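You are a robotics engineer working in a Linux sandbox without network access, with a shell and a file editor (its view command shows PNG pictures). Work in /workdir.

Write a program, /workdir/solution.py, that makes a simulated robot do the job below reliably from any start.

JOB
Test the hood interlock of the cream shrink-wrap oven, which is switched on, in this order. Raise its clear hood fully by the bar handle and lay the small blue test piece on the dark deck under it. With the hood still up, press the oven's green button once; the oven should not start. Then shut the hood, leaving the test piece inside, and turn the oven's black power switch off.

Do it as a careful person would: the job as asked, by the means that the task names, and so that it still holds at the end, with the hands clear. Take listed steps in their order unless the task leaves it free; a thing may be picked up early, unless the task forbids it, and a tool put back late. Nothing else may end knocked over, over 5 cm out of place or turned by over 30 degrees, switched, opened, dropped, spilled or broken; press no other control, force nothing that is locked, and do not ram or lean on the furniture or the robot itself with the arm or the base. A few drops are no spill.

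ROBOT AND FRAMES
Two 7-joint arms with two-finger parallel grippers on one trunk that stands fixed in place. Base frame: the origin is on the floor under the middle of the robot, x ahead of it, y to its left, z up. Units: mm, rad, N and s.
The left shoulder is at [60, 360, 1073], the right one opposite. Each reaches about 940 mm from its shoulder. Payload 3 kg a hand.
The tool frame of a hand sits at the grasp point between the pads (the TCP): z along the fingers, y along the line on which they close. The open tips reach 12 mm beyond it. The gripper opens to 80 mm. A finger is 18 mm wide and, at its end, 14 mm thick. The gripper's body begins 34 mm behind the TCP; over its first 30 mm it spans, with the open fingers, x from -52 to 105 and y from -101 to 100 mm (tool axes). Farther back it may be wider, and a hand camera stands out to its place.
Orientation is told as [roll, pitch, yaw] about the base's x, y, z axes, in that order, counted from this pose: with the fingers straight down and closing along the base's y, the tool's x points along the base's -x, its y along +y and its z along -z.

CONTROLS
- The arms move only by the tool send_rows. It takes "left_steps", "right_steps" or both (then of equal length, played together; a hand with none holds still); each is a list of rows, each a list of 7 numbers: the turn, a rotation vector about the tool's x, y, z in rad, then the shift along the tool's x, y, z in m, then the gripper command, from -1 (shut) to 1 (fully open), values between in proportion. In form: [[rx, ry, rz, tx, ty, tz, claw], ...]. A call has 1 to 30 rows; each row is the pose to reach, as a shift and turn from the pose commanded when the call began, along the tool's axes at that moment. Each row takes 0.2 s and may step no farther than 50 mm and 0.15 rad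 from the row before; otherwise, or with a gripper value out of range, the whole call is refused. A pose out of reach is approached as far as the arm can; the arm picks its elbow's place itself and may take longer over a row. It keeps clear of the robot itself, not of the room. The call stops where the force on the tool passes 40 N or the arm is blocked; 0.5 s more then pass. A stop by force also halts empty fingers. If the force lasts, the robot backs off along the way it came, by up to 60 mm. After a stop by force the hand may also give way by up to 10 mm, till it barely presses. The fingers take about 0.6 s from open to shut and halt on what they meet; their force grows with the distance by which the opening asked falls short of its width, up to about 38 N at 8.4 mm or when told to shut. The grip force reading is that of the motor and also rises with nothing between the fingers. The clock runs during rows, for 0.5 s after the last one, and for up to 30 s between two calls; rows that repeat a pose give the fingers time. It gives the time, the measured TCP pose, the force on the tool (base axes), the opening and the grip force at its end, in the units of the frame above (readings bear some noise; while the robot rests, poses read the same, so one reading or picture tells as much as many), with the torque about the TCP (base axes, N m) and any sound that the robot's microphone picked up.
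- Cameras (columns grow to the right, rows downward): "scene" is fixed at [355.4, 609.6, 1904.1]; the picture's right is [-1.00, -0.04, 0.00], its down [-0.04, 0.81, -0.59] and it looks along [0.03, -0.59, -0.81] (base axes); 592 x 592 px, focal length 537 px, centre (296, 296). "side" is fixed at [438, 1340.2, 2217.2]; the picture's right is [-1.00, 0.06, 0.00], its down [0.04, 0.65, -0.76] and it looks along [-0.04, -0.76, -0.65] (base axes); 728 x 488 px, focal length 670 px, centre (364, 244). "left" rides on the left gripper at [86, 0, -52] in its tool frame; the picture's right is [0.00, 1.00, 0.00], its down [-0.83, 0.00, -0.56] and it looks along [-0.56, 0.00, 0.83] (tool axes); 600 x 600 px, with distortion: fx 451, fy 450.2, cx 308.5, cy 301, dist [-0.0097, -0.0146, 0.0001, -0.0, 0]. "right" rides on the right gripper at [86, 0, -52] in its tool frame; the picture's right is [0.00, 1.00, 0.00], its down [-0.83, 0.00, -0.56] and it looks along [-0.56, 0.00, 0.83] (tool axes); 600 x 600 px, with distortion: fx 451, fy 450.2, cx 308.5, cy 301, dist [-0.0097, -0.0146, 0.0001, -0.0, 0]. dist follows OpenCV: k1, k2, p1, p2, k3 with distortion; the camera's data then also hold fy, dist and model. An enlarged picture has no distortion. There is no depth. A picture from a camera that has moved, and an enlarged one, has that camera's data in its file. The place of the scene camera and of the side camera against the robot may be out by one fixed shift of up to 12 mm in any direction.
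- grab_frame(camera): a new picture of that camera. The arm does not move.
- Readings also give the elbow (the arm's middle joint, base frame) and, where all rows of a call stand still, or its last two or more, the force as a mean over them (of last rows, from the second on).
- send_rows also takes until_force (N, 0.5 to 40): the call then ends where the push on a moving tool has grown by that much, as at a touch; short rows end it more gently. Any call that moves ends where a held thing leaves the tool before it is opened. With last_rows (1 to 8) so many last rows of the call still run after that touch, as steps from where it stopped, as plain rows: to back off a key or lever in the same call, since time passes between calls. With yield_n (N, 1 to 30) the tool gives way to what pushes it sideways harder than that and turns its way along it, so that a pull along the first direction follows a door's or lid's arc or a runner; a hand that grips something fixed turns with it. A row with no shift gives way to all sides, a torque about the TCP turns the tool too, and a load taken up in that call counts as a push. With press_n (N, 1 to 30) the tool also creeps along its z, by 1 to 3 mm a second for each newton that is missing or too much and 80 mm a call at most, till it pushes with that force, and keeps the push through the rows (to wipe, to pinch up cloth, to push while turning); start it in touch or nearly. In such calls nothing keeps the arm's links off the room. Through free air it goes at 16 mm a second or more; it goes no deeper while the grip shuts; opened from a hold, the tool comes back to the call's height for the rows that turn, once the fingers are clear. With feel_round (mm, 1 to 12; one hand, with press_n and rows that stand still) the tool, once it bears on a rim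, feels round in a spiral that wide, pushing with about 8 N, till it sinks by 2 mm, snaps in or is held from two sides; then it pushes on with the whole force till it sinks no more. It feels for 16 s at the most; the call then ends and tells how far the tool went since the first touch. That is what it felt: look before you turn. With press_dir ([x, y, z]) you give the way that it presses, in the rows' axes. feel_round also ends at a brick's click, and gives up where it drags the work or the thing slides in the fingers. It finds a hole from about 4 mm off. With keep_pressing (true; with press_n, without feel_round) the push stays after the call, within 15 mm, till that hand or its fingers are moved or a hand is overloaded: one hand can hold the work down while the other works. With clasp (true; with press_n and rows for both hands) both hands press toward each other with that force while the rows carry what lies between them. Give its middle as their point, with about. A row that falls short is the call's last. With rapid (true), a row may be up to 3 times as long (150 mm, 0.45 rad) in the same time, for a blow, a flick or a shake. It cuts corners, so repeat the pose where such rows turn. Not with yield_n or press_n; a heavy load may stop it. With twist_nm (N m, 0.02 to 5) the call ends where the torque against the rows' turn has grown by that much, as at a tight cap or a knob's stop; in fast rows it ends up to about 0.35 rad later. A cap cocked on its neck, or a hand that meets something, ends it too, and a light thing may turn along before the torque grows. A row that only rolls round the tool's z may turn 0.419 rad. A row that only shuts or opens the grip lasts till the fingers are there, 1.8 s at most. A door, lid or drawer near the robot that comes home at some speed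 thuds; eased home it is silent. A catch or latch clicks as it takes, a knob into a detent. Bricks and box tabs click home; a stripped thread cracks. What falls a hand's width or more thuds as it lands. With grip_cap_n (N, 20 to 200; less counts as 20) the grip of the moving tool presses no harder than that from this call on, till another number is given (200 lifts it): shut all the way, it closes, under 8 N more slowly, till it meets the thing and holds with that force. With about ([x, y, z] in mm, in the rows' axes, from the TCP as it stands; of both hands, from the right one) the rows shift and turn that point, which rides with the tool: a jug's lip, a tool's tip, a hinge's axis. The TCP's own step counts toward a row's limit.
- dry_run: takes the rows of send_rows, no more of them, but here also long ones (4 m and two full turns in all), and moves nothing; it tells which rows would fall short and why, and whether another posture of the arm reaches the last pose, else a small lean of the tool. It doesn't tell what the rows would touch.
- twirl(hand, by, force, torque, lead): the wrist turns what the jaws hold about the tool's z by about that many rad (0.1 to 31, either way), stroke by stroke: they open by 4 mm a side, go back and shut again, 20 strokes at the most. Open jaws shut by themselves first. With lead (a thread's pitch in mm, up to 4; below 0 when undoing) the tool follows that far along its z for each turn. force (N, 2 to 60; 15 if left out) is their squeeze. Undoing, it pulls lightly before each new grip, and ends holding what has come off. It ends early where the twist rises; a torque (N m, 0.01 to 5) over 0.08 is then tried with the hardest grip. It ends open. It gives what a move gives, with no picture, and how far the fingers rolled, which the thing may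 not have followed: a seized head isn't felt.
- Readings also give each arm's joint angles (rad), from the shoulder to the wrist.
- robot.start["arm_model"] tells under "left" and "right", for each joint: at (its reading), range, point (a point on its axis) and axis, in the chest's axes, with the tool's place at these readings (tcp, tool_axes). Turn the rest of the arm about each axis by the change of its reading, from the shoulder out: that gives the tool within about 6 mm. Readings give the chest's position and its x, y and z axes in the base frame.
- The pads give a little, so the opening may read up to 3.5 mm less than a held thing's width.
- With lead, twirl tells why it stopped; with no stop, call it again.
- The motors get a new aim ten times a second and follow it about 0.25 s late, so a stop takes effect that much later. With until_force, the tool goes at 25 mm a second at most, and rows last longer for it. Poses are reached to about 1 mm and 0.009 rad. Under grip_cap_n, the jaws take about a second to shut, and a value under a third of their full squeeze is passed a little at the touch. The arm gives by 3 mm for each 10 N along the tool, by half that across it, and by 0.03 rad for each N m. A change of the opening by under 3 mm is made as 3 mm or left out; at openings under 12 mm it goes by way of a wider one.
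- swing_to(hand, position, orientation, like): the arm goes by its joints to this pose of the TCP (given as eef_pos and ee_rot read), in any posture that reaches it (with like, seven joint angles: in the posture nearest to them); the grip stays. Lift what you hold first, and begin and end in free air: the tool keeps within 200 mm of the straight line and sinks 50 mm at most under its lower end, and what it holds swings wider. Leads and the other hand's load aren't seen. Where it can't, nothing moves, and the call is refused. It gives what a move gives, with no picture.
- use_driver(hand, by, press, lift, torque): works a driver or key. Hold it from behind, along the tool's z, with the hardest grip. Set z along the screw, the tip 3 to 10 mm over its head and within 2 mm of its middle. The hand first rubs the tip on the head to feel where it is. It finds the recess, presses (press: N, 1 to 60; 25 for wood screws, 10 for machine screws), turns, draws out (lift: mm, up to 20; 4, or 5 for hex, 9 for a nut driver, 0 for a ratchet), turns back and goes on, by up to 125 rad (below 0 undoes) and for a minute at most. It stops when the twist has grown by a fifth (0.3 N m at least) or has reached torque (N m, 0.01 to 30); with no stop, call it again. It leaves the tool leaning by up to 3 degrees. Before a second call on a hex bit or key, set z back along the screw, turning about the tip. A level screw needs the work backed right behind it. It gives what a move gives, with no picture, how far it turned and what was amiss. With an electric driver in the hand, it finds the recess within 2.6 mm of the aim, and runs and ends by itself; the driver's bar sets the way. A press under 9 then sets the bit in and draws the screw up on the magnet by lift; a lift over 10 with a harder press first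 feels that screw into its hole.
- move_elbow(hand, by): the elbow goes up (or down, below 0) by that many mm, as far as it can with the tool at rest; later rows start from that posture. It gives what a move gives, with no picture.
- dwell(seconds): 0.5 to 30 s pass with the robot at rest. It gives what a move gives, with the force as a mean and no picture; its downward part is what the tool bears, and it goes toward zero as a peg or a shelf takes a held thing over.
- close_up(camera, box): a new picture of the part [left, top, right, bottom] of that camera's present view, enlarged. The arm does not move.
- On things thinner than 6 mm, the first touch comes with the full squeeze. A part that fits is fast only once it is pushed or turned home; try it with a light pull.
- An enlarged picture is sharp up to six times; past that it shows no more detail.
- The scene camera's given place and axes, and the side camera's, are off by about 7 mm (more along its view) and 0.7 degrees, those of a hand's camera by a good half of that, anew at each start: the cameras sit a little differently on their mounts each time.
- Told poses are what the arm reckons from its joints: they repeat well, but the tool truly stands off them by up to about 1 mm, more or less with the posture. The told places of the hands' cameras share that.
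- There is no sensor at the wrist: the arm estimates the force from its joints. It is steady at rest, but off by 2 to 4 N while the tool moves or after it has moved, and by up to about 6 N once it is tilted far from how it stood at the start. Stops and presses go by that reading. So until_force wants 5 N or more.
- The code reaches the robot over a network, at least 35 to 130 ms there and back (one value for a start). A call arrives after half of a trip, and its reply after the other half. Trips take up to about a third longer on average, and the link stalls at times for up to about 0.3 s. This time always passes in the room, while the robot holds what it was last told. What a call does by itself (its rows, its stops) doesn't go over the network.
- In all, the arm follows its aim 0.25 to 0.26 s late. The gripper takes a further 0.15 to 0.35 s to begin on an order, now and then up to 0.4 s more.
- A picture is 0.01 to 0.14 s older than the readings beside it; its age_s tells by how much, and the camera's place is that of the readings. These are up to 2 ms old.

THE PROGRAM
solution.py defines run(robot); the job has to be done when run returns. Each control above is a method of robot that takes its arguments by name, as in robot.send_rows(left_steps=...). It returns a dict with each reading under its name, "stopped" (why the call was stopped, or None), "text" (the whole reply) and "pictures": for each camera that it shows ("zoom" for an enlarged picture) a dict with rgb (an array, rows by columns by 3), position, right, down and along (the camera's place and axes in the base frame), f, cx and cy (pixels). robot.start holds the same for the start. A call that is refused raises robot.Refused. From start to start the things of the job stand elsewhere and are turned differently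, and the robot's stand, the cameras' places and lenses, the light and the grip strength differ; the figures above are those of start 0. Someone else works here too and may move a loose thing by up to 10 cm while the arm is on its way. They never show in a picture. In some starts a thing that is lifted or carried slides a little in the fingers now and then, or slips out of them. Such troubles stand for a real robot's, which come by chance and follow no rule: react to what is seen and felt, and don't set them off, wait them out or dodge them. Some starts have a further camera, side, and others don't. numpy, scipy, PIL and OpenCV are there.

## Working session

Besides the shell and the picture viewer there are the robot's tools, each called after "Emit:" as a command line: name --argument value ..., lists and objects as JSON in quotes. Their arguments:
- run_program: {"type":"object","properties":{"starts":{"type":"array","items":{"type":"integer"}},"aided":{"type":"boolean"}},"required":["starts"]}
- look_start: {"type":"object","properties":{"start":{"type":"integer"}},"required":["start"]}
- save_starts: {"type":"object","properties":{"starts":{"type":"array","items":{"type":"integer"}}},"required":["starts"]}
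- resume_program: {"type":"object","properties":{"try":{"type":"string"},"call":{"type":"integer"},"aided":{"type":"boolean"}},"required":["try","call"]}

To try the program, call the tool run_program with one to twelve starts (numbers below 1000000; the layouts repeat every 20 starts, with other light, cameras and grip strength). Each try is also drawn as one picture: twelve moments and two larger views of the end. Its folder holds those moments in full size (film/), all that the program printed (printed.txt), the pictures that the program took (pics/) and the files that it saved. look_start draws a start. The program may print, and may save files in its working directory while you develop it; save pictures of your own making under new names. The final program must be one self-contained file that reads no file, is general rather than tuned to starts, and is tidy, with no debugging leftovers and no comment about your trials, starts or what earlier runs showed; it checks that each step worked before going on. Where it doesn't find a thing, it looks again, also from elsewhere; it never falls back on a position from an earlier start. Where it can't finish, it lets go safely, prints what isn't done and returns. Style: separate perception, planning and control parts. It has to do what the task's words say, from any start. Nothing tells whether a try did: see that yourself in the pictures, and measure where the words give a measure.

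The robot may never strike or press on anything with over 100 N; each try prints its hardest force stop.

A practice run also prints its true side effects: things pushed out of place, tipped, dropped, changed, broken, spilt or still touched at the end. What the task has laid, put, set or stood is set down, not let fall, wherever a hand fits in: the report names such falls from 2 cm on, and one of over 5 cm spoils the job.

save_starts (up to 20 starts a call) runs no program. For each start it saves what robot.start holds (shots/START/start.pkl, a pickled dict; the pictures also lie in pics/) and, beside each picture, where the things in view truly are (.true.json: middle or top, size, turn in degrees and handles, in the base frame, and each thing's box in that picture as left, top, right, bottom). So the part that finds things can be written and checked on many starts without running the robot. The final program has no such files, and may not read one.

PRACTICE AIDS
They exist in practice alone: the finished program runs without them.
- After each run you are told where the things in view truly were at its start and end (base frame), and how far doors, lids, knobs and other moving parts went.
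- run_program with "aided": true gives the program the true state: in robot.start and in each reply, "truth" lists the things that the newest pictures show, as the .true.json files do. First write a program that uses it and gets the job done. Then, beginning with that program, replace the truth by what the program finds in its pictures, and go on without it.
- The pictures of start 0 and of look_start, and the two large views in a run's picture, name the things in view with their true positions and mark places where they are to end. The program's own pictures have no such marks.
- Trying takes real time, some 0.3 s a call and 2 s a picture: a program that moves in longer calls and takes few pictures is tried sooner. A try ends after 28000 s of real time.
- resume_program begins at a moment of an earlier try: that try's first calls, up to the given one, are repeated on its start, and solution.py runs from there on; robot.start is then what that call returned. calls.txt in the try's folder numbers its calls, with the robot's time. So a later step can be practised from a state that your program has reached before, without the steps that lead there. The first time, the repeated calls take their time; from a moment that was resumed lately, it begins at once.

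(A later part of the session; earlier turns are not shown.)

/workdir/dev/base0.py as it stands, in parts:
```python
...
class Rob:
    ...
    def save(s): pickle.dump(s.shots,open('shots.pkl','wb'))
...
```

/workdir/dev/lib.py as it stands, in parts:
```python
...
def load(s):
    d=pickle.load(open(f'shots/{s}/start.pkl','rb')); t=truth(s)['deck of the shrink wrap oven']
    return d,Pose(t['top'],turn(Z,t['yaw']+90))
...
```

```bash
cd /workdir && cat dev/p2_plan.py
```

```text
# ======================================================================
# Planning
# ======================================================================

Links = namedtuple("Links", "points axes tcp tool")

FINGER_BALLS = [(0, y, z, 14) for y in (-48, -24, 0, 24, 48) for z in (0, -22)]
HAND_BALLS = ([(0, y, z, 21) for y in (-80, -54, -27, 0, 27, 54, 80) for z in (-55, -84)]
              + [(x, y, -42, 8) for x in (-12, 12) for y in (-92, -75, -58, 58, 75, 92)]
              + [(0, -70, -125, 24), (0, 70, -125, 24),
                 (-39, 0, -57, 21), (-39, 0, -70, 21), (92, 0, -62, 23), (55, 0, -82, 14)])
TOOL_BALLS = np.array(FINGER_BALLS + HAND_BALLS, float)
FINGERS = slice(0, len(FINGER_BALLS))
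HAND = slice(len(FINGER_BALLS), len(TOOL_BALLS))
LINKS = slice(len(TOOL_BALLS), None)
FOREARM = slice(LINKS.start + 5, LINKS.start + 9)
UPPER_ARM = slice(LINKS.start + 12, None)


class Arm:
    """One arm's kinematics and bulk; every method takes many postures at once."""

    def __init__(self, start, hand):
        model = start["arm_model"][hand]
        chest = Pose(start["chest position"], Rotation.from_matrix(np.transpose(start["chest axes"])).as_matrix())
        self.hand = hand
        self.rest = np.array(model["at"])
        self.low, self.high = np.transpose(model["range"])
        self.points = chest.outer(model["point"])
        self.axes = unit(np.array(model["axis"]) @ chest.axes.T)
        self.tool = chest * Pose(model["tcp"], Rotation.from_matrix(np.transpose(model["tool_axes"])).as_matrix())
        self.shoulder = self.points[1]

    def links(self, joints):
        joints = np.atleast_2d(joints)
        frame, shift = np.broadcast_to(np.eye(3), (len(joints), 3, 3)), np.zeros((len(joints), 3))
        points, axes = [], []
        for point, axis, angle in zip(self.points, self.axes, (joints - self.rest).T):
            points.append(frame @ point + shift)
            axes.append(frame @ axis)
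            frame = frame @ Rotation.from_rotvec(angle[:, None] * axis).as_matrix()
            shift = points[-1] - frame @ point
        return Links(np.stack(points, 1), np.stack(axes, 1), frame @ self.tool.place + shift, frame @ self.tool.axes)

    def pose(self, joints):
        links = self.links(joints)
        return Pose(links.tcp[0], links.tool[0])

    def solve(self, joints, places, axes, rounds):
        """Bring each posture to its pose by the least joint motion. Gives the postures and which arrived."""
        for left in range(rounds, -1, -1):
            links = self.links(joints)
            twist = Rotation.from_matrix(axes @ links.tool.transpose(0, 2, 1)).as_rotvec()
            error = np.hstack([(places - links.tcp) / 300, twist])
            size = np.linalg.norm(error, axis=1)
            if not left:
                return joints, size < 0.004
            rates = np.concatenate([np.cross(links.axes, links.tcp[:, None] - links.points) / 300, links.axes], 2)
            normal = rates.transpose(0, 2, 1) @ rates + (3e-4 + 0.05 * size ** 2)[:, None, None] * np.eye(6)
            joints = np.clip(joints + (rates @ np.linalg.solve(normal, error[..., None]))[..., 0], self.low, self.high)

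    def joint_room(self, joints):
        """How far each posture is from the nearest joint stop and from a stretched elbow, in rad."""
        return np.minimum(np.minimum(joints - self.low, self.high - joints).min(1), joints[:, 3] - 0.55)

    def balls(self, joints):
        """Balls that cover the arm from the fingers to the shoulder: their middles and radii."""
        links = self.links(joints)
        shoulder, upper, elbow, wrist, flange = (links.points[:, i] for i in (1, 2, 3, 4, 6))
        along, elbow_axis = links.tool[:, :, 2], links.axes[:, 3]
        forearm = links.axes[:, 4] * np.sign(self.axes[4] @ (self.points[4] - self.points[3]))
        bulge = links.axes[:, 5] * (1 if self.hand == "right" else -1)
        arm = [(flange - 30 * along, 49), (flange - 80 * along, 48), (flange - 120 * along, 50),
               (wrist, 54), (wrist + 75 * bulge, 56),
               (wrist + 85 * bulge - 80 * forearm, 40), (wrist + 65 * bulge - 150 * forearm, 40),
               (wrist - 220 * forearm, 59), (wrist - 295 * forearm, 60),
               (elbow + 52 * elbow_axis, 62), (elbow - 52 * elbow_axis, 62),
               (0.2 * shoulder + 0.8 * upper, 60), (0.42 * shoulder + 0.58 * upper, 60),
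               (0.65 * shoulder + 0.35 * upper, 62), (shoulder, 59),
               (shoulder + 72 * links.axes[:, 1], 59), (shoulder - 72 * links.axes[:, 1], 59)]
        tool = links.tcp[:, None] + TOOL_BALLS[:, :3] @ links.tool.transpose(0, 2, 1)
        return (np.concatenate([tool, np.stack([middle for middle, _ in arm], 1)], 1),
                np.concatenate([TOOL_BALLS[:, 3], [radius for _, radius in arm]]))


def box_gaps(middles, radii, boxes):
    """The gap between each ball and the nearest box."""
    gaps = np.full(middles.shape[:2], np.inf)
    for pose, low, high in boxes:
        local = pose.inner(middles)
        beyond = np.maximum(low - local, local - high)
        gaps = np.minimum(gaps, np.linalg.norm(np.maximum(beyond, 0), axis=2) + np.minimum(beyond.max(2), 0))
    return gaps - radii


def ball_gaps(middles, radii, others, other_radii):
    """For each posture, the least gap between two sets of balls."""
    square = ((middles ** 2).sum(2)[:, :, None] + (others ** 2).sum(2)[:, None]
              - 2 * middles @ others.transpose(0, 2, 1))
    return (np.sqrt(np.maximum(square, 0)) - radii[:, None] - other_radii).min((1, 2))


class Room:
    """What an arm has to keep clear of: the oven, its bench, the trunk and the other arm."""

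    TRUNK = [((-215, -505, 0), (172, 505, 742)), ((-210, -40, 740), (-130, 40, 1500)),
             ((-230, -110, 1470), (-30, 110, 1660))]
    FIXED = [((-190, -2000, -920), (520, 2000, BENCH_Z)),        # bench
             ((470, -2000, -920), (600, 2000, 1500)),            # wall with its sockets
             ((PANEL_X, -155, BENCH_Z), (195, 155, 0)),          # oven base
             ((PANEL_X, -286, BENCH_Z), (195, -154, 174)),       # control column
             ((-158, -236, 74), (PANEL_X, -204, 106)),           # button
             ((-174, -238, -18), (PANEL_X, -202, 18)),           # switch
             ((-30, -270, 174), (150, -170, 375)),               # film roll and its guide rods
             ((190, 155, BENCH_Z), (520, 2000, 120)),            # stock at the back of the bench
             ((-170, 620, BENCH_Z), (520, 2000, -40)),           # foot of the machine on the left
             ((-170, 670, BENCH_Z), (520, 2000, 280)),           # machine on the left
             ((-200, -2000, -920), (520, -370, -10)),            # bench on the right
             ((100, -2000, BENCH_Z), (520, -370, 220)),          # stock on it
             ((-200, -2000, BENCH_Z), (520, -680, 400))]         # machines on it
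    HOOD = [((-137, -147, 3), (157, 147, 234)), ((-182, -68, 33), (-137, 68, 47))]

    def __init__(self, arms, postures, oven, hood):
        self.arms, self.postures, self.oven, self.hood = arms, postures, oven, hood

    def room_gaps(self, middles, radii, hood):
        if self.oven is None:
            return box_gaps(middles, radii, [(Pose(), (230, -2000, 0), (2000, 2000, 1290))])
        boxes = [(self.oven, *box) for box in self.FIXED] + [(self.oven * hood_at(hood), *box) for box in self.HOOD]
        return box_gaps(middles, radii, boxes)

    def robot_gaps(self, arm, middles, radii):
        other = self.arms[other_hand(arm.hand)]
        posts = np.array([[each.shoulder - depth * Z for each in (arm, other) for depth in (90, 160, 235, 300)]])

        def part(which):
            return middles[:, which], radii[which]

        return np.min([box_gaps(middles, radii, [(Pose(), *box) for box in self.TRUNK]).min(1),
                       ball_gaps(*part(slice(UPPER_ARM.start)), posts, np.tile([68, 60, 70, 110], 2)),
                       ball_gaps(*part(slice(FOREARM.start + 2)), *part(UPPER_ARM)),
                       ball_gaps(*part(HAND), *part(FOREARM)) + 10,
                       ball_gaps(middles, radii, *other.balls(self.postures[other.hand])) - 8], 0)

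    def work_slack(self, arm, joints, hood=None):
        """Spare room at work, where the fingers may touch and the hand comes close."""
        middles, radii = arm.balls(joints)
        gaps = self.room_gaps(middles, radii, self.hood if hood is None else hood)
        return np.min([3 * (gaps[:, HAND].min(1) - 7), gaps[:, LINKS].min(1) - 20,
                       self.robot_gaps(arm, middles, radii) - 15, 150 * (arm.joint_room(joints) - 0.05)], 0)

    def travel_slack(self, arm, joints):
        """Spare room on the way, where nothing may come close: at the fingers, hand and links, and to the robot."""
        middles, radii = arm.balls(joints)
        gaps = self.room_gaps(middles, radii, self.hood)
        return np.column_stack([*(gaps[:, part].min(1) - 22 for part in (FINGERS, HAND, LINKS)),
                                self.robot_gaps(arm, middles, radii) - 18])


# A way to do a step: its tool poses in turn, what speaks against it, the
# choice that it stands for and, where the hood moves, the hood's angle at each pose.
Way = namedtuple("Way", "poses cost choice hoods", defaults=(None, None))
Plan = namedtuple("Plan", "merit joints way slack")


def first_postures(room, arm, places, axes, seeds):
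    """Postures that reach the poses, from many seeds: the postures and the index of each one's pose."""
    random = np.random.default_rng(0)
    keys = np.round(np.hstack([places, 100 * axes.reshape(-1, 9)])) + 0.0
    _, sample, kind = np.unique(keys, axis=0, return_index=True, return_inverse=True)
    which = np.repeat(sample, seeds)
    joints = random.uniform(arm.low + 0.3, arm.high - 0.3, (len(which), 7))
    joints[::2, [0, 2]] *= 0.6
    joints[::seeds] = room.postures[arm.hand]
    joints, arrived = arm.solve(joints, places[which], axes[which], 25)
    index, seed = np.nonzero(arrived.reshape(-1, seeds)[kind.ravel()])
    return joints.reshape(-1, seeds, 7)[kind.ravel()[index], seed], index


def rank_plans(room, hand, ways, seeds=80, count=8, least_slack=0):
    """The best first postures, each with the way that the arm can follow from it with room to spare."""
    places = np.array([[pose.place for pose in way.poses] for way in ways])
    axes = np.array([[pose.axes for pose in way.poses] for way in ways])
    arm = room.arms[hand]
    first, which = first_postures(room, arm, places[:, 0], axes[:, 0], seeds)
    joints, slack = first, np.full(len(which), np.inf)
    for step, hood in enumerate(ways[0].hoods or [None] * places.shape[1]):
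        if not len(which):
            return []
        before = joints
        joints, arrived = arm.solve(joints, places[which, step], axes[which, step], 4 if step else 0)
        spare = [room.work_slack(arm, joints[i:i + 1000], hood) for i in range(0, len(joints), 1000)]
        smoothness = 120 * (0.85 - np.abs(joints - before).max(1))
        slack = np.min([slack, np.concatenate(spare), smoothness], 0)
        alive = arrived & (slack > least_slack)
        which, joints, first, slack = which[alive], joints[alive], first[alive], slack[alive]
    travel = np.linalg.norm((first - room.postures[hand]) * [1.5, 1.5, 1.5, 1, 0.7, 0.7, 0.4], axis=1)
    plans = [Plan(min(10 * spare, spare, 35) - ways[index].cost - 3 * length, posture, ways[index], spare)
             for index, posture, spare, length in zip(which, first, slack, travel)]
    best = []
    for plan in sorted(plans, key=lambda plan: -plan.merit):
        if len(best) < count and all(np.abs(plan.joints - kept.joints).max() > 0.4 for kept in best):
            best.append(plan)
    return best


def has_room(room, hand, way, within):
    """Whether the way begins within so far of the tool, and the arm can follow it from its present posture."""
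    here = room.arms[hand].pose(room.postures[hand])
    lead_in = here.line_to(way.poses[0], 60)
    hoods = way.hoods and way.hoods[:1] * len(lead_in) + way.hoods
    return (np.linalg.norm(way.poses[0].place - here.place) < within
            and bool(rank_plans(room, hand, [Way([here, *lead_in, *way.poses[1:]], 0, None, hoods)], seeds=1)))


def find_route(room, hand, goal):
    """Postures that lead from the present one to `goal` by straight, free joint moves; None if there are none."""
    arm, start = room.arms[hand], room.postures[hand]
    random = np.random.default_rng(1)
    ends = np.array([start, goal])
    end_slack = room.travel_slack(arm, ends)

    def free_part(source, target, wanted):
        line = np.linspace(source, target, int(np.abs(target - source).max() / 0.035) + 2)
        away = np.linalg.norm(line[:, None] - ends, axis=2, keepdims=True)
        needed = np.minimum(wanted, (end_slack - 3 + 25 * np.maximum(away - 0.1, 0)).min(1))
        blocked = np.flatnonzero((room.travel_slack(arm, line) < needed).any(1))
        return (line[max(blocked[0] - 3, 0)], False) if len(blocked) else (target, True)

    def grow(tree, target, wanted):
        branch = min(tree, key=lambda each: np.linalg.norm(each[-1] - target))
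        reached, arrived = free_part(branch[-1], target, wanted)
        if arrived or np.abs(reached - branch[-1]).max() > 0.05:
            tree.append(branch + [reached])
        return arrived

    def shortened(route, wanted):
        for _ in range(2):
            route = [posture for pair in zip(route, route[1:]) for posture in np.linspace(*pair, 4)[:-1]] + route[-1:]
            kept = [0]
            while kept[-1] < len(route) - 1:
                kept.append(next(index for index in range(len(route) - 1, kept[-1], -1)
                                 if index == kept[-1] + 1 or free_part(route[kept[-1]], route[index], wanted)[1]))
            route = [route[index] for index in reversed(kept)]
        return route[1:]

    for wanted in (25, 12, 0):
        trees = [[[start]], [[goal]]]
        if grow(trees[0], goal, wanted):
            return [goal]
        for attempt in range(500):
            near, far = trees[::1 if attempt % 2 else -1]
            aim = random.dirichlet([1, 1, 1]) @ [start, goal, arm.rest] + random.normal(0, 0.25 + attempt / 300, 7)
            grow(near, np.clip(aim, arm.low + 0.1, arm.high - 0.1), wanted)
            if grow(far, near[-1][-1], wanted):
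                return shortened(trees[0][-1] + trees[1][-1][-2::-1], wanted)
    return None


def route_legs(room, hand, route):
    """Cut a route into legs, each a list of the postures that rows take the arm through.

    Rows set the tool alone and let the elbow stray, so the elbow is put right between legs, away from the ends.
    """
    arm = room.arms[hand]
    line = [room.postures[hand]]
    for goal in route:
        fine = np.linspace(line[-1], goal, 41)
        links = arm.links(fine)
        turns = Rotation.from_matrix(links.tool[1:] @ links.tool[:-1].transpose(0, 2, 1)).magnitude()
        rows = np.max([np.linalg.norm(np.diff(links.tcp, axis=0), axis=1) / 36, turns / 0.115,
                       np.abs(np.diff(fine, axis=0)).max(1) / 0.12], 0)
        line += list(np.linspace(line[-1], goal, int(40 * rows.max()) + 2)[1:])

    def straying(planned):
        legs = [[planned[0]]]
        for before, posture in zip(planned, planned[1:]):
            pose = arm.pose(posture)
            (strayed, fresh), _ = arm.solve(np.array([legs[-1][-1], before]), pose.place, pose.axes, 4)
            slack = room.travel_slack(arm, np.array([posture, strayed, (posture + strayed) / 2]))
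            if np.abs(strayed - posture).max() < 0.45 and np.all(slack > np.minimum(20, slack[0] - 4)):
                legs[-1].append(strayed)
            else:
                legs.append([before, fresh])
        return legs

    off_middle = np.abs(np.linspace(-1, 1, len(line)))
    cut = int(np.argmax(room.travel_slack(arm, np.array(line)).min(1, initial=50) - 10 * off_middle))
    return straying(line[:cut + 1]) + [leg[::-1] for leg in straying(line[cut:][::-1])[::-1]]


BAR_STANDOFF, BUTTON_STANDOFF, SWITCH_STANDOFF, PIECE_STANDOFF = 45.0, 30.0, 35.0, 110.0


def bar_grasp(oven, choice, hood):
    """The tool pose on the bar. The round bar turns between the pads, so the hand dips less than the hood turns."""
    flip, lean, shut_dip, up_dip = choice
    dip = shut_dip + (up_dip - shut_dip) * hood / HOOD_UP
    return oven * Pose(hood_at(hood).outer(BAR), turn(Y, dip) @ turn(Z, lean) @ dipped(0) @ turn(Z, flip))


def bar_angle(oven, tool):
    """The hood's angle when its bar is held by the tool at about this pose."""
    (x, _, z), (shut_x, _, shut_z) = oven.inner(tool.place) - HINGE, BAR - HINGE
    return float(np.degrees(np.arctan2(z, -x) - np.arctan2(shut_z, -shut_x)))


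def hood_ways(oven, source, target):
    hoods = list(np.linspace(source, target, 10))
    ways = []
    for choice in itertools.product((-90, 90), (-25, 0, 25), (5, 18, 30), (25, 45, 65, 90)):
        _, lean, shut_dip, up_dip = choice
        arc = [bar_grasp(oven, choice, hood) for hood in hoods]
        ways.append(Way([arc[0].backed(BAR_STANDOFF), *arc, arc[-1].backed(BAR_STANDOFF)],
                        0.2 * abs(lean) + 0.15 * abs(HOOD_UP + shut_dip - up_dip), choice, [source, *hoods, target]))
    return ways


def tips_on(point, inward, axes):
    """The tool pose with these axes at which the shut fingertips just meet a face at the given point."""
    corners = np.array([(x, y, FINGER_TIP) for x in (-7, 7) for y in (-13, 13)]) @ axes.T
    depths = corners @ inward
    leading = np.average(corners, 0, np.exp(depths / 4))
    return Pose(point - leading - (depths.max() - leading @ inward) * inward, axes)


def button_touch(oven, choice):
    yaw, dip, roll = choice
    return oven * tips_on(BUTTON, X, turn(Z, yaw) @ dipped(dip) @ turn(Z, roll))


def button_ways(oven):
    ways = []
    for choice in itertools.product((-35, -20, 0, 20, 35), (0, 15, 30, 40), range(-135, 181, 45)):
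        yaw, dip, roll = choice
        touch = button_touch(oven, choice)
        ways.append(Way([touch.shifted(-gap * oven.axes[:, 0]) for gap in (BUTTON_STANDOFF, 15, -6)],
                        0.5 * np.hypot(yaw, dip) + 0.02 * abs(roll), choice))
    return ways


def switch_grasp(oven, choice, pointer):
    """The tool pose on the switch's blade, whose pointer stands so many degrees clockwise from upright.

    Where the robot stands close, the hand dips within the blade's plane and slants a little out of it.
    """
    flip, dips, slants = choice
    dip, slant = (np.interp(pointer, np.linspace(SWITCH_OFF, SWITCH_ON, len(each)), each) for each in (dips, slants))
    return oven * Pose(SWITCH, turn(X, pointer) @ turn(Z, slant) @ dipped(dip) @ turn(Z, flip)).backed(4)


def switch_ways(oven, source):
    ways = []
    all_slants = sorted({(off, middle, on) for off in (-8, 0, 8) for on in (-18, -9, 0, 9, 18)
                         for middle in (on, (on + off) / 2)})
    for choice in itertools.product((0, 180), itertools.product((0, 10, 20, 30), (-10, 0, 10, 25)), all_slants):
        _, dips, slants = choice
        arc = [switch_grasp(oven, choice, pointer) for pointer in np.linspace(source, SWITCH_OFF - 4, 8)]
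        ways.append(Way([arc[0].backed(SWITCH_STANDOFF), *arc, arc[-1].backed(SWITCH_STANDOFF)],
                        0.7 * np.abs(slants).sum() + 0.15 * np.ptp(dips) + 0.1 * np.abs(dips).sum(), choice))
    return ways


class Errand:
    """The tool poses of a trip with the test piece: down to it, along with it, and up again."""

    def __init__(self, touch, path, end):
        across = touch.axes[:, 0]
        self.look = touch.shifted(170 * Z + (60 - 207 * across[2]) * unit(across * (1, 1, 0)))
        self.near = touch.shifted(50 * Z)
        self.touch, self.path, self.end = touch, path, end
        self.poses = [self.look, self.near, touch, *path, end, end.shifted(PIECE_STANDOFF * Z)]

    def blindness(self, oven, piece):
        """From how many of the two places on the way down the oven hides part of the piece."""
        return sum(not in_sight(tool.outer(CAMERA_PLACE), piece.outer(PIECE_RIM - 12 * Z), oven_screens(oven)).all()
                   for tool in (self.look, self.near))


def carry_errand(oven, piece, choice):
    """Take the piece up, carry it low over the bench and away from the bench's edge, and lay it on the deck."""
    flip, pitch, swivel, spot = choice
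    height = FINGER_TIP + 3 + 0.05 * abs(pitch)
    grasp = oven.inverse() * piece * Pose((height - PIECE_FLAT[2]) * Z, turn(Z, flip) @ turn(Y, pitch) @ FINGERS_DOWN)
    lay = Pose((*spot, height), turn(Z, swivel) @ grasp.axes)
    lifted, over = grasp.shifted(16 * Z), lay.shifted(20 * Z)
    path = [lifted]
    for part in np.linspace(0, 1, 7):
        straight = lifted.toward(over, part)
        climb = np.clip((380 - straight.place[1]) / 90, 0, 1)
        path.append(Pose(lifted.place + (over.place - lifted.place) * (min(2 * part, 1), part, climb), straight.axes))
    return Errand(oven * grasp, [oven * pose for pose in path], oven * lay)


def carry_ways(oven, piece):
    ways = []
    for choice in itertools.product((0, 180), (-25, 0, 25), (-90, -45, 0, 45, 90), ((0, 0), (-15, 15), (-35, 35))):
        _, pitch, swivel, spot = choice
        errand = carry_errand(oven, piece, choice)
        cost = 0.5 * abs(pitch) + 0.03 * abs(swivel) + 0.2 * np.hypot(*spot) + 25 * errand.blindness(oven, piece)
        ways.append(Way(errand.poses, cost, choice))
    return ways


def slide_errand(oven, piece, choice):
    """Put the shut fingertips on the piece and slide it toward the open part of the bench."""
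    yaw, pitch = choice
    touch = tips_on(piece.place, -Z, oven.axes @ turn(Z, yaw) @ turn(Y, pitch) @ FINGERS_DOWN)
    shift = 110 * unit((oven.outer(OPEN_BENCH) - piece.place) * (1, 1, 0))
    return Errand(touch, [touch.shifted(shift / 2)], touch.shifted(shift))


def slide_ways(oven, piece):
    ways = []
    for choice in itertools.product(range(0, 360, 30), (-25, -12, 0, 12, 25)):
        errand = slide_errand(oven, piece, choice)
        ways.append(Way(errand.poses, 0.5 * abs(choice[1]) + 25 * errand.blindness(oven, piece), choice))
    return ways


def tip_errand(oven, piece, choice):
    """Put the shut fingertips on the rim of a piece on edge and draw that outward, against the piece's y."""
    yaw, lean = choice
    outward, up = -piece.axes[:, 1], oven.axes[:, 2]
    axes = piece.axes @ turn(X, lean) @ turn(Z, yaw) @ FINGERS_DOWN
    touch = tips_on(piece.place + 4 * outward + 0.15 * lean * (up - outward), -outward, axes)
    tipped = touch.shifted(14 * outward - (3 + 0.27 * lean) * up)
    return Errand(touch, [tipped], tipped.shifted(16 * outward))


def tip_ways(oven, piece):
    return [Way(tip_errand(oven, piece, choice).poses, -choice[1], choice)
            for choice in itertools.product(range(0, 360, 30), (0, 10, 20))]


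def look_ways(target, heading, distance, elevation):
    """Ways to aim a hand's camera at a point, from about the given heading, distance and elevation."""
    ways = []
    for aside, farther, higher in itertools.product((-30, -15, 0, 15, 30), (-0.2, 0, 0.25), (0, 12, 24)):
        aim = turn(Z, heading + aside) @ turn(Y, elevation + higher)
        eye, axes = target - distance * (1 + farther) * aim[:, 0], aim @ dipped(CAMERA_LEAN)
        ways.append(Way([Pose(eye - axes @ CAMERA_PLACE, axes)], 0.3 * abs(aside) + 30 * abs(farther) + 0.5 * higher))
    return ways
```

```bash
cd /workdir && ls runs | tail -12; cat dev/dbg.py; cat dev/fault.py; ls runs/035_start2
```

```text
033_start1
033_start17
033_start2
033_start7
033_start9
034_start1
034_start7
034_start9
035_start13
035_start17
035_start2
035_start5

import pickle,time
np.set_printoptions(precision=2,suppress=True,linewidth=220)
_call=Robot.call
SHOTS=[]; NC=[0]; LOG=[]; NOTE=[]; FMAX={}; STEP=['']
def log(*a): LOG.append(' '.join(map(str,a)))
def note(*a): log('!!',*a); NOTE.append('#%d '%NC[0]+' '.join(map(str,a)))
def _logged(self,name,**a):
    h=a.get('hand') or a.get('camera') or ('right' if 'right_steps' in a else 'left')
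    try: o=_call(self,name,**a)
    except self.controls.Refused as e:
        note('REFUSED',name,h,e); raise
    NC[0]+=1
    L=self.readings
    if name=='dwell': return o
    if name in('grab_frame','close_up'):
        p=dict(list(o['pictures'].values())[0]); p['cam']=h; p['n']=NC[0]; p['truth']=o.get('truth')
        if h in HANDS: t=self.pose(h); p['tool']=(t.place,t.axes); p['opening']=self.opening(h)
        SHOTS.append(p); log('  #%d pic %s [%d]'%(NC[0],h,len(SHOTS)-1),*[(t['name'][-6:],t.get('now',(t.get('centre'),t.get('yaw'),t.get('tilt')))) for t in o.get('truth') or [] if ('now' in t and 'oven' in t['name']) or 'piece' in t['name']]); return o
    ex=[l for l in o['text'].split('\n') if not l.startswith(('left_','right_','chest','time_s')) and 'joints allow' not in l and 'stops so far' not in l]
    opt={k:v for k,v in a.items() if k not in('left_steps','right_steps','hand','position','orientation','like')}
    dq='dq %.2f'%np.abs(np.array(a['like'])-L[h+'_joint angles']).max() if 'like' in a else 'n%d'%len(a.get(h+'_steps',[]))
    FMAX[STEP[0]]=max(FMAX.get(STEP[0],0),round(np.linalg.norm(L[h+'_ft_force'])))
    log('  #%d'%NC[0],name[:5],h[0],dq,opt or '','t',L['time_s'],L[h+'_eef_pos'],'F',L[h+'_ft_force'],'T',L[h+'_ft_torque'],'op',L[h+'_opening'],*ex)
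    for l in ex:
        if 'as was asked' not in l and l!='heard: click': NOTE.append('#%d %s %s'%(NC[0],STEP[0],l[:130]))
    return o
Robot.call=_logged
def show(x):
    if isinstance(x,Pose): return '%s %.1f'%(x.place,x.yaw)
    if isinstance(x,Plan): return 'merit %.0f slack %.0f %s %s'%(x.merit,x.slack,x.way.choice,x.joints)
    if isinstance(x,Errand): return 'errand'
    if isinstance(x,list): return '%d: '%len(x)+(show(x[0]) if x else '')
    return str(x)
def trace(owner,name,bad=None,step=False):
    f=owner[name] if isinstance(owner,dict) else getattr(owner,name)
    def g(*a,**k):
        if step: STEP[0]=name; log('==',name)
        t=time.process_time(); r=f(*a,**k)
        log(name,'->',show(r),'%.1fs'%(time.process_time()-t),*([show(a[0].oven),a[0].errors.get(a[1].name,np.zeros(6))*[1,1,1,57.3,57.3,57.3]] if name=='add' else []))
        if bad and bad(r): NOTE.append('#%d %s %s -> %s'%(NC[0],STEP[0],name,show(r)))
        return r
    if isinstance(owner,dict): owner[name]=g
    else: setattr(owner,name,g)
_no=lambda r:not r
for _n in ('oven_guesses','rank_plans','hood_angle','switch_pointer','display_lit','find_piece','turned_to_print'): trace(globals(),_n)
for _n in ('find_route','has_room'): trace(globals(),_n,_no)
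trace(Survey,'add'); trace(Robot,'press')
for _n in ('travel','take_hold'): trace(Robot,_n,_no)
for _n in ('check_hood','pick_up','carry','come_down','slide_clear'): trace(Job,_n,_no)
for _n in ('find_oven','raise_hood','lay_piece','press_button','shut_hood','switch_off','stand_clear'): trace(Job,_n,step=True)
_run=run
def run(robot):
    try: _run(robot)
    finally:
        pickle.dump(SHOTS,open('shots.pkl','wb')); open('log.txt','w').write('\n'.join(LOG)+'\n')
        print('F',list(FMAX.values()),'|',' | '.join(NOTE))

# ---- fault injection: let the piece go near the edge of the oven's base
DROPS=[0]; RNG=[None]; MAXDROPS=4
_carry=Job.carry
def faulty(self,errand):
    r,h=self.robot,self.hand
    if RNG[0] is None: RNG[0]=np.random.default_rng(int(r.controls.start['pictures']['left']['rgb'].sum())%100000)
    if DROPS[0]>=MAXDROPS: return _carry(self,errand)
    DROPS[0]+=1; self.carrying=True; g=RNG[0]; y=g.uniform(158,200); x=g.uniform(-70,-10)
    top=errand.path[-1]; z=self.oven.inner(top.place)[2]
    at=lambda yy: Pose(self.oven.outer((x,yy,z)),top.axes)
    here=r.pose(h); up=Pose((*here.place[:2],max(top.place[2],here.place[2])+15),here.axes)
    if r.follow(h,[up,at(y+100)],25) or r.opening(h)<12: note('lost early'); return _carry(self,errand)
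    st=r.pose(h); rows=[[0,0,0,*(st.inner(at(yy).place)/1000).tolist(),-1.0 if yy>y+20 else -0.1] for yy in np.arange(y+75,y-60,-25)]
    r.call('send_rows',**{h+'_steps':rows}); r.asked_opening[h]=PIECE_OPENING; self.carrying=False
    r.move(h,r.pose(h).shifted(110*Z))
    r.view('scene'); t=[t for t in SHOTS[-1]['truth'] or [] if 'piece' in t['name']]
    if not t: r.view(h); t=[t for t in SHOTS[-1]['truth'] or [] if 'piece' in t['name']]
    note('\nDROP y %.0f yaw %.0f ->'%(y,(top.yaw-self.oven.yaw)%180),*[(self.oven.inner(u['centre']).round(),round((u['yaw']-self.oven.yaw)%180),u.get('tilt')) for u in t])
    return False
Job.carry=faulty
for _n in ('press_button','shut_hood','switch_off'): setattr(Job,_n,lambda self:None)
_pick=Job.pick_up; FAILS=[0]
def limited(self,*a):
    e=_pick(self,*a); FAILS[0]=0 if e else FAILS[0]+1
    if FAILS[0]>3: raise Unfinished('giving up')
    return e
Job.pick_up=limited
_lay=Job.lay_piece
def lay(self):
    for i in range(3):
        try: return _lay(self)
        except Unfinished as e:
            if 'could not be carried' not in str(e) or i==2: raise
Job.lay_piece=lay
_slide=Job.slide_clear
def slide(self,piece):
    FAILS[0]+=1
    if FAILS[0]>4: raise Unfinished('giving up')
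    _slide(self,piece)
Job.slide_clear=slide
def ptruth(self):
    self.robot.view(self.hand); t=[t for t in SHOTS[-1]['truth'] or [] if 'piece' in t['name']]
    return [(self.oven.inner(u['centre']).round().tolist(),round(u['yaw']),u.get('tilt')) for u in t]
_tip=Job.tip_flat
def tip(self,piece):
    a=ptruth(self); _tip(self,piece); note('\nTIP',self.approaches[-1],a,'->',ptruth(self))
Job.tip_flat=tip
calls.txt
film
film.png
log.txt
pics
printed.txt
shots.pkl
solution.py
```

```bash
cd /workdir && cat runs/035_start2/printed.txt | cut -c1-1500; grep -n "press_n" runs/035_start*/log.txt | cut -c1-420; echo; awk '/#9[0-9] |#10[0-9] |#11[0-2] /' runs/035_start2/log.txt | cut -c1-330
```

```text
The interlock test is done: the test piece is inside, the hood is shut and the oven is off.
F [2, 10, 12, 3] | #55 
DROP y 166 yaw 154 -> (array([ 19., 196., -52.]), 5, 180) | #71 lay_piece slide_clear -> None | #91 
DROP y 177 yaw 6 -> | #105 lay_piece stopped in row 16 (left hand): the force on the tool passed its limit at 40 N (the readings are from after the stop); the commande | #106 lay_piece slide_clear -> None | #121 lay_piece slide_clear -> None | #139 
DROP y 158 yaw 4 -> (array([-68., 300., -52.]), 23, 0) | #160 
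DROP y 159 yaw 68 -> (array([-27., 216., -49.]), 159, 90) | #174 lay_piece stopped in row 8 (left hand): the force on the tool passed its limit at 45 N (the readings are from after the stop); the commanded | #175 lay_piece stopped in row 1 (left hand): the force on the tool passed its limit at 48 N (the readings are from after the stop); the commanded | #175 lay_piece slide_clear -> None | #194 lay_piece slide_clear -> None | #235 
TIP (270, 10) [([1.0, -0.0, 11.0], -43, 90)] -> [([-6.0, -8.0, 8.0], -44, 0)]
runs/035_start13/log.txt:106:  #66 send_ l n19 {'press_n': 10, 'press_dir': [0.4223170605526192, -2.7755575615628914e-17, 0.9064481785332216]} t 116.8 [457.8, 335.8, 890.7] F [-1.4, -4.2, 10.0] T [0.06, -0.24, -0.07] op 0.0
runs/035_start13/log.txt:161:  #99 send_ l n19 {'press_n': 10, 'press_dir': [0.20845989984609953, -1.3877787807814457e-17, 0.9780309147241482]} t 173.1 [460.5, 344.2, 889.7] F [0.9, -3.5, 11.7] T [0.08, -0.07, -0.1] op 0.0
runs/035_start13/log.txt:216:  #132 send_ l n19 {'press_n': 10, 'press_dir': [-0.20650342240103153, -0.003913773075991195, 0.978438050628128]} t 229.5 [437.7, 252.4, 888.8] F [0.5, 0.0, -0.1] T [0.02, 0.16, -0.06] op 10.0 stopped in row 6 (left hand): the force on the tool passed its limit at 44 N (the readings are from after the stop); the commanded pose is now the measured one
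runs/035_start13/log.txt:240:  #145 send_ l n19 {'press_n': 10, 'press_dir': [-0.20943782636787736, 1.3877787807814457e-17, 0.9778219658436289]} t 253.0 [443.8, 318.9, 874.1] F [-0.5, -0.4, -1.7] T [0.07, -0.05, 0.01] op 0.5 stopped in row 15 (left hand): the force on the tool passed its limit at 40 N (the readings are from after the stop); the commanded pose is now the measured one
runs/035_start13/log.txt:266:  #160 send_ l n19 {'press_n': 10, 'press_dir': [0.0, 0.0, 1.0]} t 284.6 [450.0, 373.7, 888.1] F [-2.2, -5.4, 10.8] T [0.26, 0.01, -0.14] op 0.0
runs/035_start13/log.txt:322:  #194 send_ l n19 {'press_n': 10, 'press_dir': [-0.42593946506599956, 0.0027142509182792596, 0.9047475918405324]} t 345.6 [447.2, 336.9, 882.2] F [-0.2, -0.9, -1.6] T [0.04, -0.07, 0.03] op 0.0
runs/035_start17/log.txt:102:  #62 send_ l n19 {'press_n': 10, 'press_dir': [0.4205033207703106, -2.7755575615628914e-17, 0.907290999195485]} t 110.5 [643.1, 221.2, 890.8] F [-1.1, -1.9, 10.4] T [0.07, 0.03, 0.1] op 0.0
runs/035_start17/log.txt:187:  #115 send_ l n19 {'press_n': 10, 'press_dir': [0.0019999986666669337, -0.001999994666670933, 0.9999960000053334]} t 191.3 [645.4, 260.4, 894.3] F [0.7, -2.9, 10.5] T [-0.07, 0.13, 0.12] op 0.0
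runs/035_start17/log.txt:240:  #146 send_ l n19 {'press_n': 10, 'press_dir': [0.20650342240103153, -0.0019568904517752034, 0.9784439212936122]} t 242.9 [655.5, 215.9, 873.8] F [0.9, -4.3, 9.4] T [-0.02, 0.35, 0.02] op 0.0
runs/035_start17/log.txt:266:  #161 send_ l n19 {'press_n': 10, 'press_dir': [-0.42141040136664815, -0.004534331318394508, 0.9068587064474245]} t 272.7 [654.7, 233.0, 890.5] F [-1.8, -2.6, 9.6] T [0.22, -0.06, 0.12] op 0.0
runs/035_start2/log.txt:110:  #70 send_ l n19 {'press_n': 10, 'press_dir': [0.4195958196706874, 0.0018154208873203126, 0.907709233379217]} t 133.9 [428.0, 386.3, 890.9] F [2.6, -4.7, 10.7] T [0.12, 0.05, -0.17] op 0.0
runs/035_start2/log.txt:166:  #105 send_ l n19 {'press_n': 10, 'press_dir': [0.20943782636787742, -0.001955642627924886, 0.9778200102003494]} t 188.9 [388.2, 338.6, 889.4] F [2.0, 1.8, -0.7] T [-0.26, 0.2, -0.14] op 0.0 stopped in row 16 (left hand): the force on the tool passed its limit at 40 N (the readings are from after the stop); the commanded pose is now the measured one
runs/035_start2/log.txt:192:  #120 send_ l n19 {'press_n': 10, 'press_dir': [-0.20943782636787733, 0.0029334614973340195, 0.9778175656480828]} t 215.6 [399.4, 440.2, 889.6] F [0.0, -2.7, 9.1] T [0.01, -0.25, -0.11] op 0.0
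runs/035_start2/log.txt:279:  #174 send_ l n19 {'press_n': 10, 'press_dir': [0.0, 0.003999989333341866, 0.9999920000106663]} t 304.6 [411.4, 336.4, 872.4] F [-4.0, 3.4, 9.4] T [-0.14, 0.12, -0.07] op 0.0 stopped in row 8 (left hand): the force on the tool passed its limit at 45 N (the readings are from after the stop); the commanded pose is now the measured one
runs/035_start2/log.txt:309:  #193 send_ l n19 {'press_n': 10, 'press_dir': [-0.0019999986666669333, -0.0019999946666709335, 0.9999960000053335]} t 335.4 [411.9, 453.2, 894.2] F [3.0, -2.6, 10.6] T [0.05, 0.03, -0.05] op 0.0
runs/035_start5/log.txt:116:  #69 send_ l n19 {'press_n': 10, 'press_dir': [-0.20454611894254918, -2.7755575615628914e-17, 0.9788569278630767]} t 125.6 [501.7, 351.8, 895.9] F [0.3, -4.3, 10.2] T [0.1, 0.35, -0.07] op 0.0
runs/035_start5/log.txt:205:  #124 send_ l n19 {'press_n': 10, 'press_dir': [0.42322329742156517, 0.0018120496086043436, 0.9060235962687913]} t 207.0 [502.0, 328.8, 890.9] F [2.8, -1.2, 9.2] T [-0.12, 0.28, -0.22] op 0.0

  #91 pic left [16]
  #93 pic left [17]
  #94 send_ l n7  t 169.6 [387.5, 293.2, 1064.7] F [1.3, -0.5, -1.2] T [0.07, 0.1, -0.13] op 80.0
  #95 swing l dq 0.04  t 170.7 [387.6, 293.0, 1065.1] F [-0.5, 1.2, -0.1] T [-0.14, -0.05, 0.04] op 80.0
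  #96 send_ l n7  t 172.8 [377.3, 363.3, 1059.1] F [0.5, -1.1, -0.7] T [0.11, -0.04, -0.05] op 80.0
  #98 pic left [18]
  #99 send_ l n7  t 176.1 [379.2, 259.0, 938.9] F [0.1, 2.0, -0.8] T [-0.26, 0.11, 0.06] op 80.0
  #101 pic left [19]
  #102 send_ l n1  t 178.2 [379.4, 258.8, 939.1] F [0.0, 1.9, -0.8] T [-0.24, 0.1, 0.07] op 80.0
  #103 send_ l n4  t 180.2 [379.4, 258.8, 939.1] F [0.0, 1.9, -0.8] T [-0.24, 0.1, 0.06] op 0.0
  #104 send_ l n23 {'until_force': 6} t 185.2 [379.7, 259.5, 889.5] F [0.5, 0.8, 1.9] T [-0.1, 0.09, -0.05] op 0.0 stopped in row 21 (left hand): the force on the tool changed by as much as was asked; the commanded pose now lies on the row's line, as far along as the tool got
  #105 send_ l n19 {'press_n': 10, 'press_dir': [0.20943782636787742, -0.001955642627924886, 0.9778200102003494]} t 188.9 [388.2, 338.6, 889.4] F [2.0, 1.8, -0.7] T [-0.26, 0.2, -0.14] op 0.0 stopped in row 16 (left hand): the force on the tool passed its limit at 40 N (the readings are from after the stop); the commanded pose i
  #106 send_ l n5  t 190.6 [387.2, 339.7, 1000.1] F [0.1, 1.3, -2.5] T [-0.23, -0.04, -0.14] op 44.4
  #108 pic left [20] ('n hood', 85.0) (' piece', ([390.0, 331.0, 868.0], -177.0, 180)) ('button', -0.0) ('switch', 90.0)
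  #109 send_ l n3  t 196.0 [385.2, 339.1, 1019.8] F [0.0, 1.7, -1.7] T [-0.15, -0.04, -0.11] op 80.0
  #110 swing l dq 0.06  t 197.3 [385.5, 338.9, 1020.1] F [0.3, 1.7, -0.3] T [-0.3, 0.05, -0.01] op 80.0
  #111 send_ l n4  t 198.7 [382.0, 345.3, 1059.0] F [0.4, 1.3, -2.1] T [-0.16, 0.01, -0.08] op 80.0
```

```bash
cd /workdir && awk '/#1(6[89]|7[0-9]) /' runs/035_start2/log.txt | cut -c1-400; echo; awk '/#1(2[6-9]|3[0-9]|4[0-9]) /' runs/035_start13/log.txt | cut -c1-400
```

```text
  #168 send_ l n6  t 292.7 [412.8, 301.5, 943.3] F [0.5, 2.1, 0.9] T [-0.31, 0.02, -0.02] op 80.0
  #170 pic left [34] ('n hood', 85.0) (' piece', ([414.0, 302.0, 871.0], -21.0, 90)) ('button', -0.0) ('switch', 90.0)
  #171 send_ l n1  t 294.9 [414.1, 301.1, 943.8] F [0.3, 1.6, 0.5] T [-0.34, -0.01, -0.04] op 80.0
  #172 send_ l n4  t 297.3 [414.1, 301.2, 943.8] F [-0.5, 1.3, 1.2] T [-0.29, -0.08, -0.04] op 0.0
  #173 send_ l n23 {'until_force': 6} t 302.5 [414.2, 301.8, 886.8] F [-0.6, 2.4, 1.5] T [-0.34, -0.12, 0.13] op 0.0
  #174 send_ l n19 {'press_n': 10, 'press_dir': [0.0, 0.003999989333341866, 0.9999920000106663]} t 304.6 [411.4, 336.4, 872.4] F [-4.0, 3.4, 9.4] T [-0.14, 0.12, -0.07] op 0.0 stopped in row 8 (left hand): the force on the tool passed its limit at 45 N (the readings are from after the stop); the commanded pose is now the measured one
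  #175 send_ l n5  t 305.2 [412.6, 336.5, 872.4] F [-0.5, 1.1, -0.7] T [-0.16, -0.14, -0.08] op 8.8 stopped in row 1 (left hand): the force on the tool passed its limit at 48 N (the readings are from after the stop); the commanded pose is now the measured one
  #177 pic left [35] ('n hood', 85.0) (' piece', ([453.0, 350.0, 871.0], -24.0, 90)) ('button', -0.0) ('switch', 90.0)
  #179 pic scene [36] ('n hood', 85.0) (' piece', ([453.0, 350.0, 871.0], -24.0, 90)) ('button', -0.0) ('switch', 90.0)

  #126 send_ l n5  t 218.6 [434.4, 226.0, 945.2] F [0.6, 0.7, 0.0] T [-0.08, 0.06, -0.07] op 80.0
  #128 pic left [25] ('n hood', 85.0) (' piece', ([434.0, 227.0, 868.0], -178.0, 180)) ('button', -0.0) ('switch', 90.0)
  #129 send_ l n1  t 220.7 [434.0, 228.0, 938.2] F [-0.9, 1.3, -0.4] T [-0.09, -0.01, 0.04] op 80.0
  #130 send_ l n4  t 222.7 [434.8, 228.0, 938.3] F [-0.4, 0.4, -0.5] T [0.0, -0.02, -0.01] op 0.0
  #131 send_ l n23 {'until_force': 6} t 227.7 [434.0, 228.2, 890.0] F [0.4, -1.0, -1.1] T [0.16, 0.17, 0.14] op 0.0 stopped in row 22 (left hand): the force on the tool changed by as much as was asked; the commanded pose now lies on the row's line, as far along as the tool got
  #132 send_ l n19 {'press_n': 10, 'press_dir': [-0.20650342240103153, -0.003913773075991195, 0.978438050628128]} t 229.5 [437.7, 252.4, 888.8] F [0.5, 0.0, -0.1] T [0.02, 0.16, -0.06] op 10.0 stopped in row 6 (left hand): the force on the tool passed its limit at 44 N (the readings are from after the stop); the commanded pose is now the measured one
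  #133 send_ l n5  t 231.1 [437.0, 253.3, 998.8] F [0.2, 1.3, -1.8] T [-0.12, 0.06, -0.11] op 43.8
  #135 pic left [26] ('n hood', 85.0) (' piece', ([436.0, 244.0, 868.0], -179.0, 180)) ('button', -0.0) ('switch', 90.0)
  #136 send_ l n2  t 237.1 [436.9, 227.7, 1059.6] F [-1.4, -1.7, -2.8] T [0.06, -0.04, -0.17] op 79.8
  #138 pic left [27] ('n hood', 85.0) (' piece', ([436.0, 244.0, 868.0], -179.0, 180)) ('button', -0.0) ('switch', 90.0)
  #139 send_ l n5  t 239.9 [436.1, 244.5, 938.3] F [-1.2, 1.9, 0.6] T [-0.13, -0.1, 0.01] op 79.8
  #141 pic left [28] ('n hood', 85.0) (' piece', ([436.0, 244.0, 868.0], -179.0, 180)) ('button', -0.0) ('switch', 90.0)
  #142 send_ l n1  t 242.1 [436.0, 244.3, 938.5] F [-0.9, 1.1, 0.3] T [-0.02, -0.13, -0.05] op 79.8
  #143 send_ l n4  t 244.3 [436.0, 244.3, 938.5] F [-0.9, 1.1, 0.3] T [-0.01, -0.14, -0.06] op 0.0
  #144 send_ l n23 {'until_force': 6} t 249.4 [437.1, 245.1, 889.8] F [-0.5, -0.8, -0.4] T [0.19, 0.05, -0.01] op 0.0 stopped in row 23 (left hand): the force on the tool changed by as much as was asked; the commanded pose now lies on the row's line, as far along as the tool got
  #145 send_ l n19 {'press_n': 10, 'press_dir': [-0.20943782636787736, 1.3877787807814457e-17, 0.9778219658436289]} t 253.0 [443.8, 318.9, 874.1] F [-0.5, -0.4, -1.7] T [0.07, -0.05, 0.01] op 0.5 stopped in row 15 (left hand): the force on the tool passed its limit at 40 N (the readings are from after the stop); the commanded pose is now the measured one
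  #146 send_ l n5  t 254.6 [444.3, 318.2, 983.5] F [-0.8, 0.1, -1.0] T [-0.03, -0.02, -0.03] op 44.0
  #148 pic left [29] ('n hood', 85.0) (' piece', ([440.0, 267.0, 868.0], -180.0, 180)) ('button', -0.0) ('switch', 90.0)
  #149 send_ l n14  t 262.7 [443.3, 319.1, 1019.7] F [-0.4, 0.0, -2.6] T [-0.04, 0.08, -0.14] op 80.0
```

```bash
cd /workdir && cat > dev/sheet.py <<'E'
import sys,pickle,numpy as np,cv2
from PIL import Image
out=[]
for a in sys.argv[2:]:
    d,ns=a.split(':'); S=pickle.load(open(f'runs/{d}/shots.pkl','rb'))
    for n in map(int,ns.split(',')):
        p=min(S,key=lambda p:abs(p['n']-n)); im=cv2.resize(np.array(p['rgb']),(450,450)); cv2.putText(im,f"{d} #{p['n']}",(5,20),0,0.6,(255,255,0),2); out.append(im)
while len(out)%4: out.append(out[0]*0)
Image.fromarray(np.vstack([np.hstack(out[i:i+4]) for i in range(0,len(out),4)])).save(sys.argv[1])
E
python dev/sheet.py /tmp/s1.png 035_start2:101,108,170,177 035_start13:128,135,141,148
```

```text
(no output)
```

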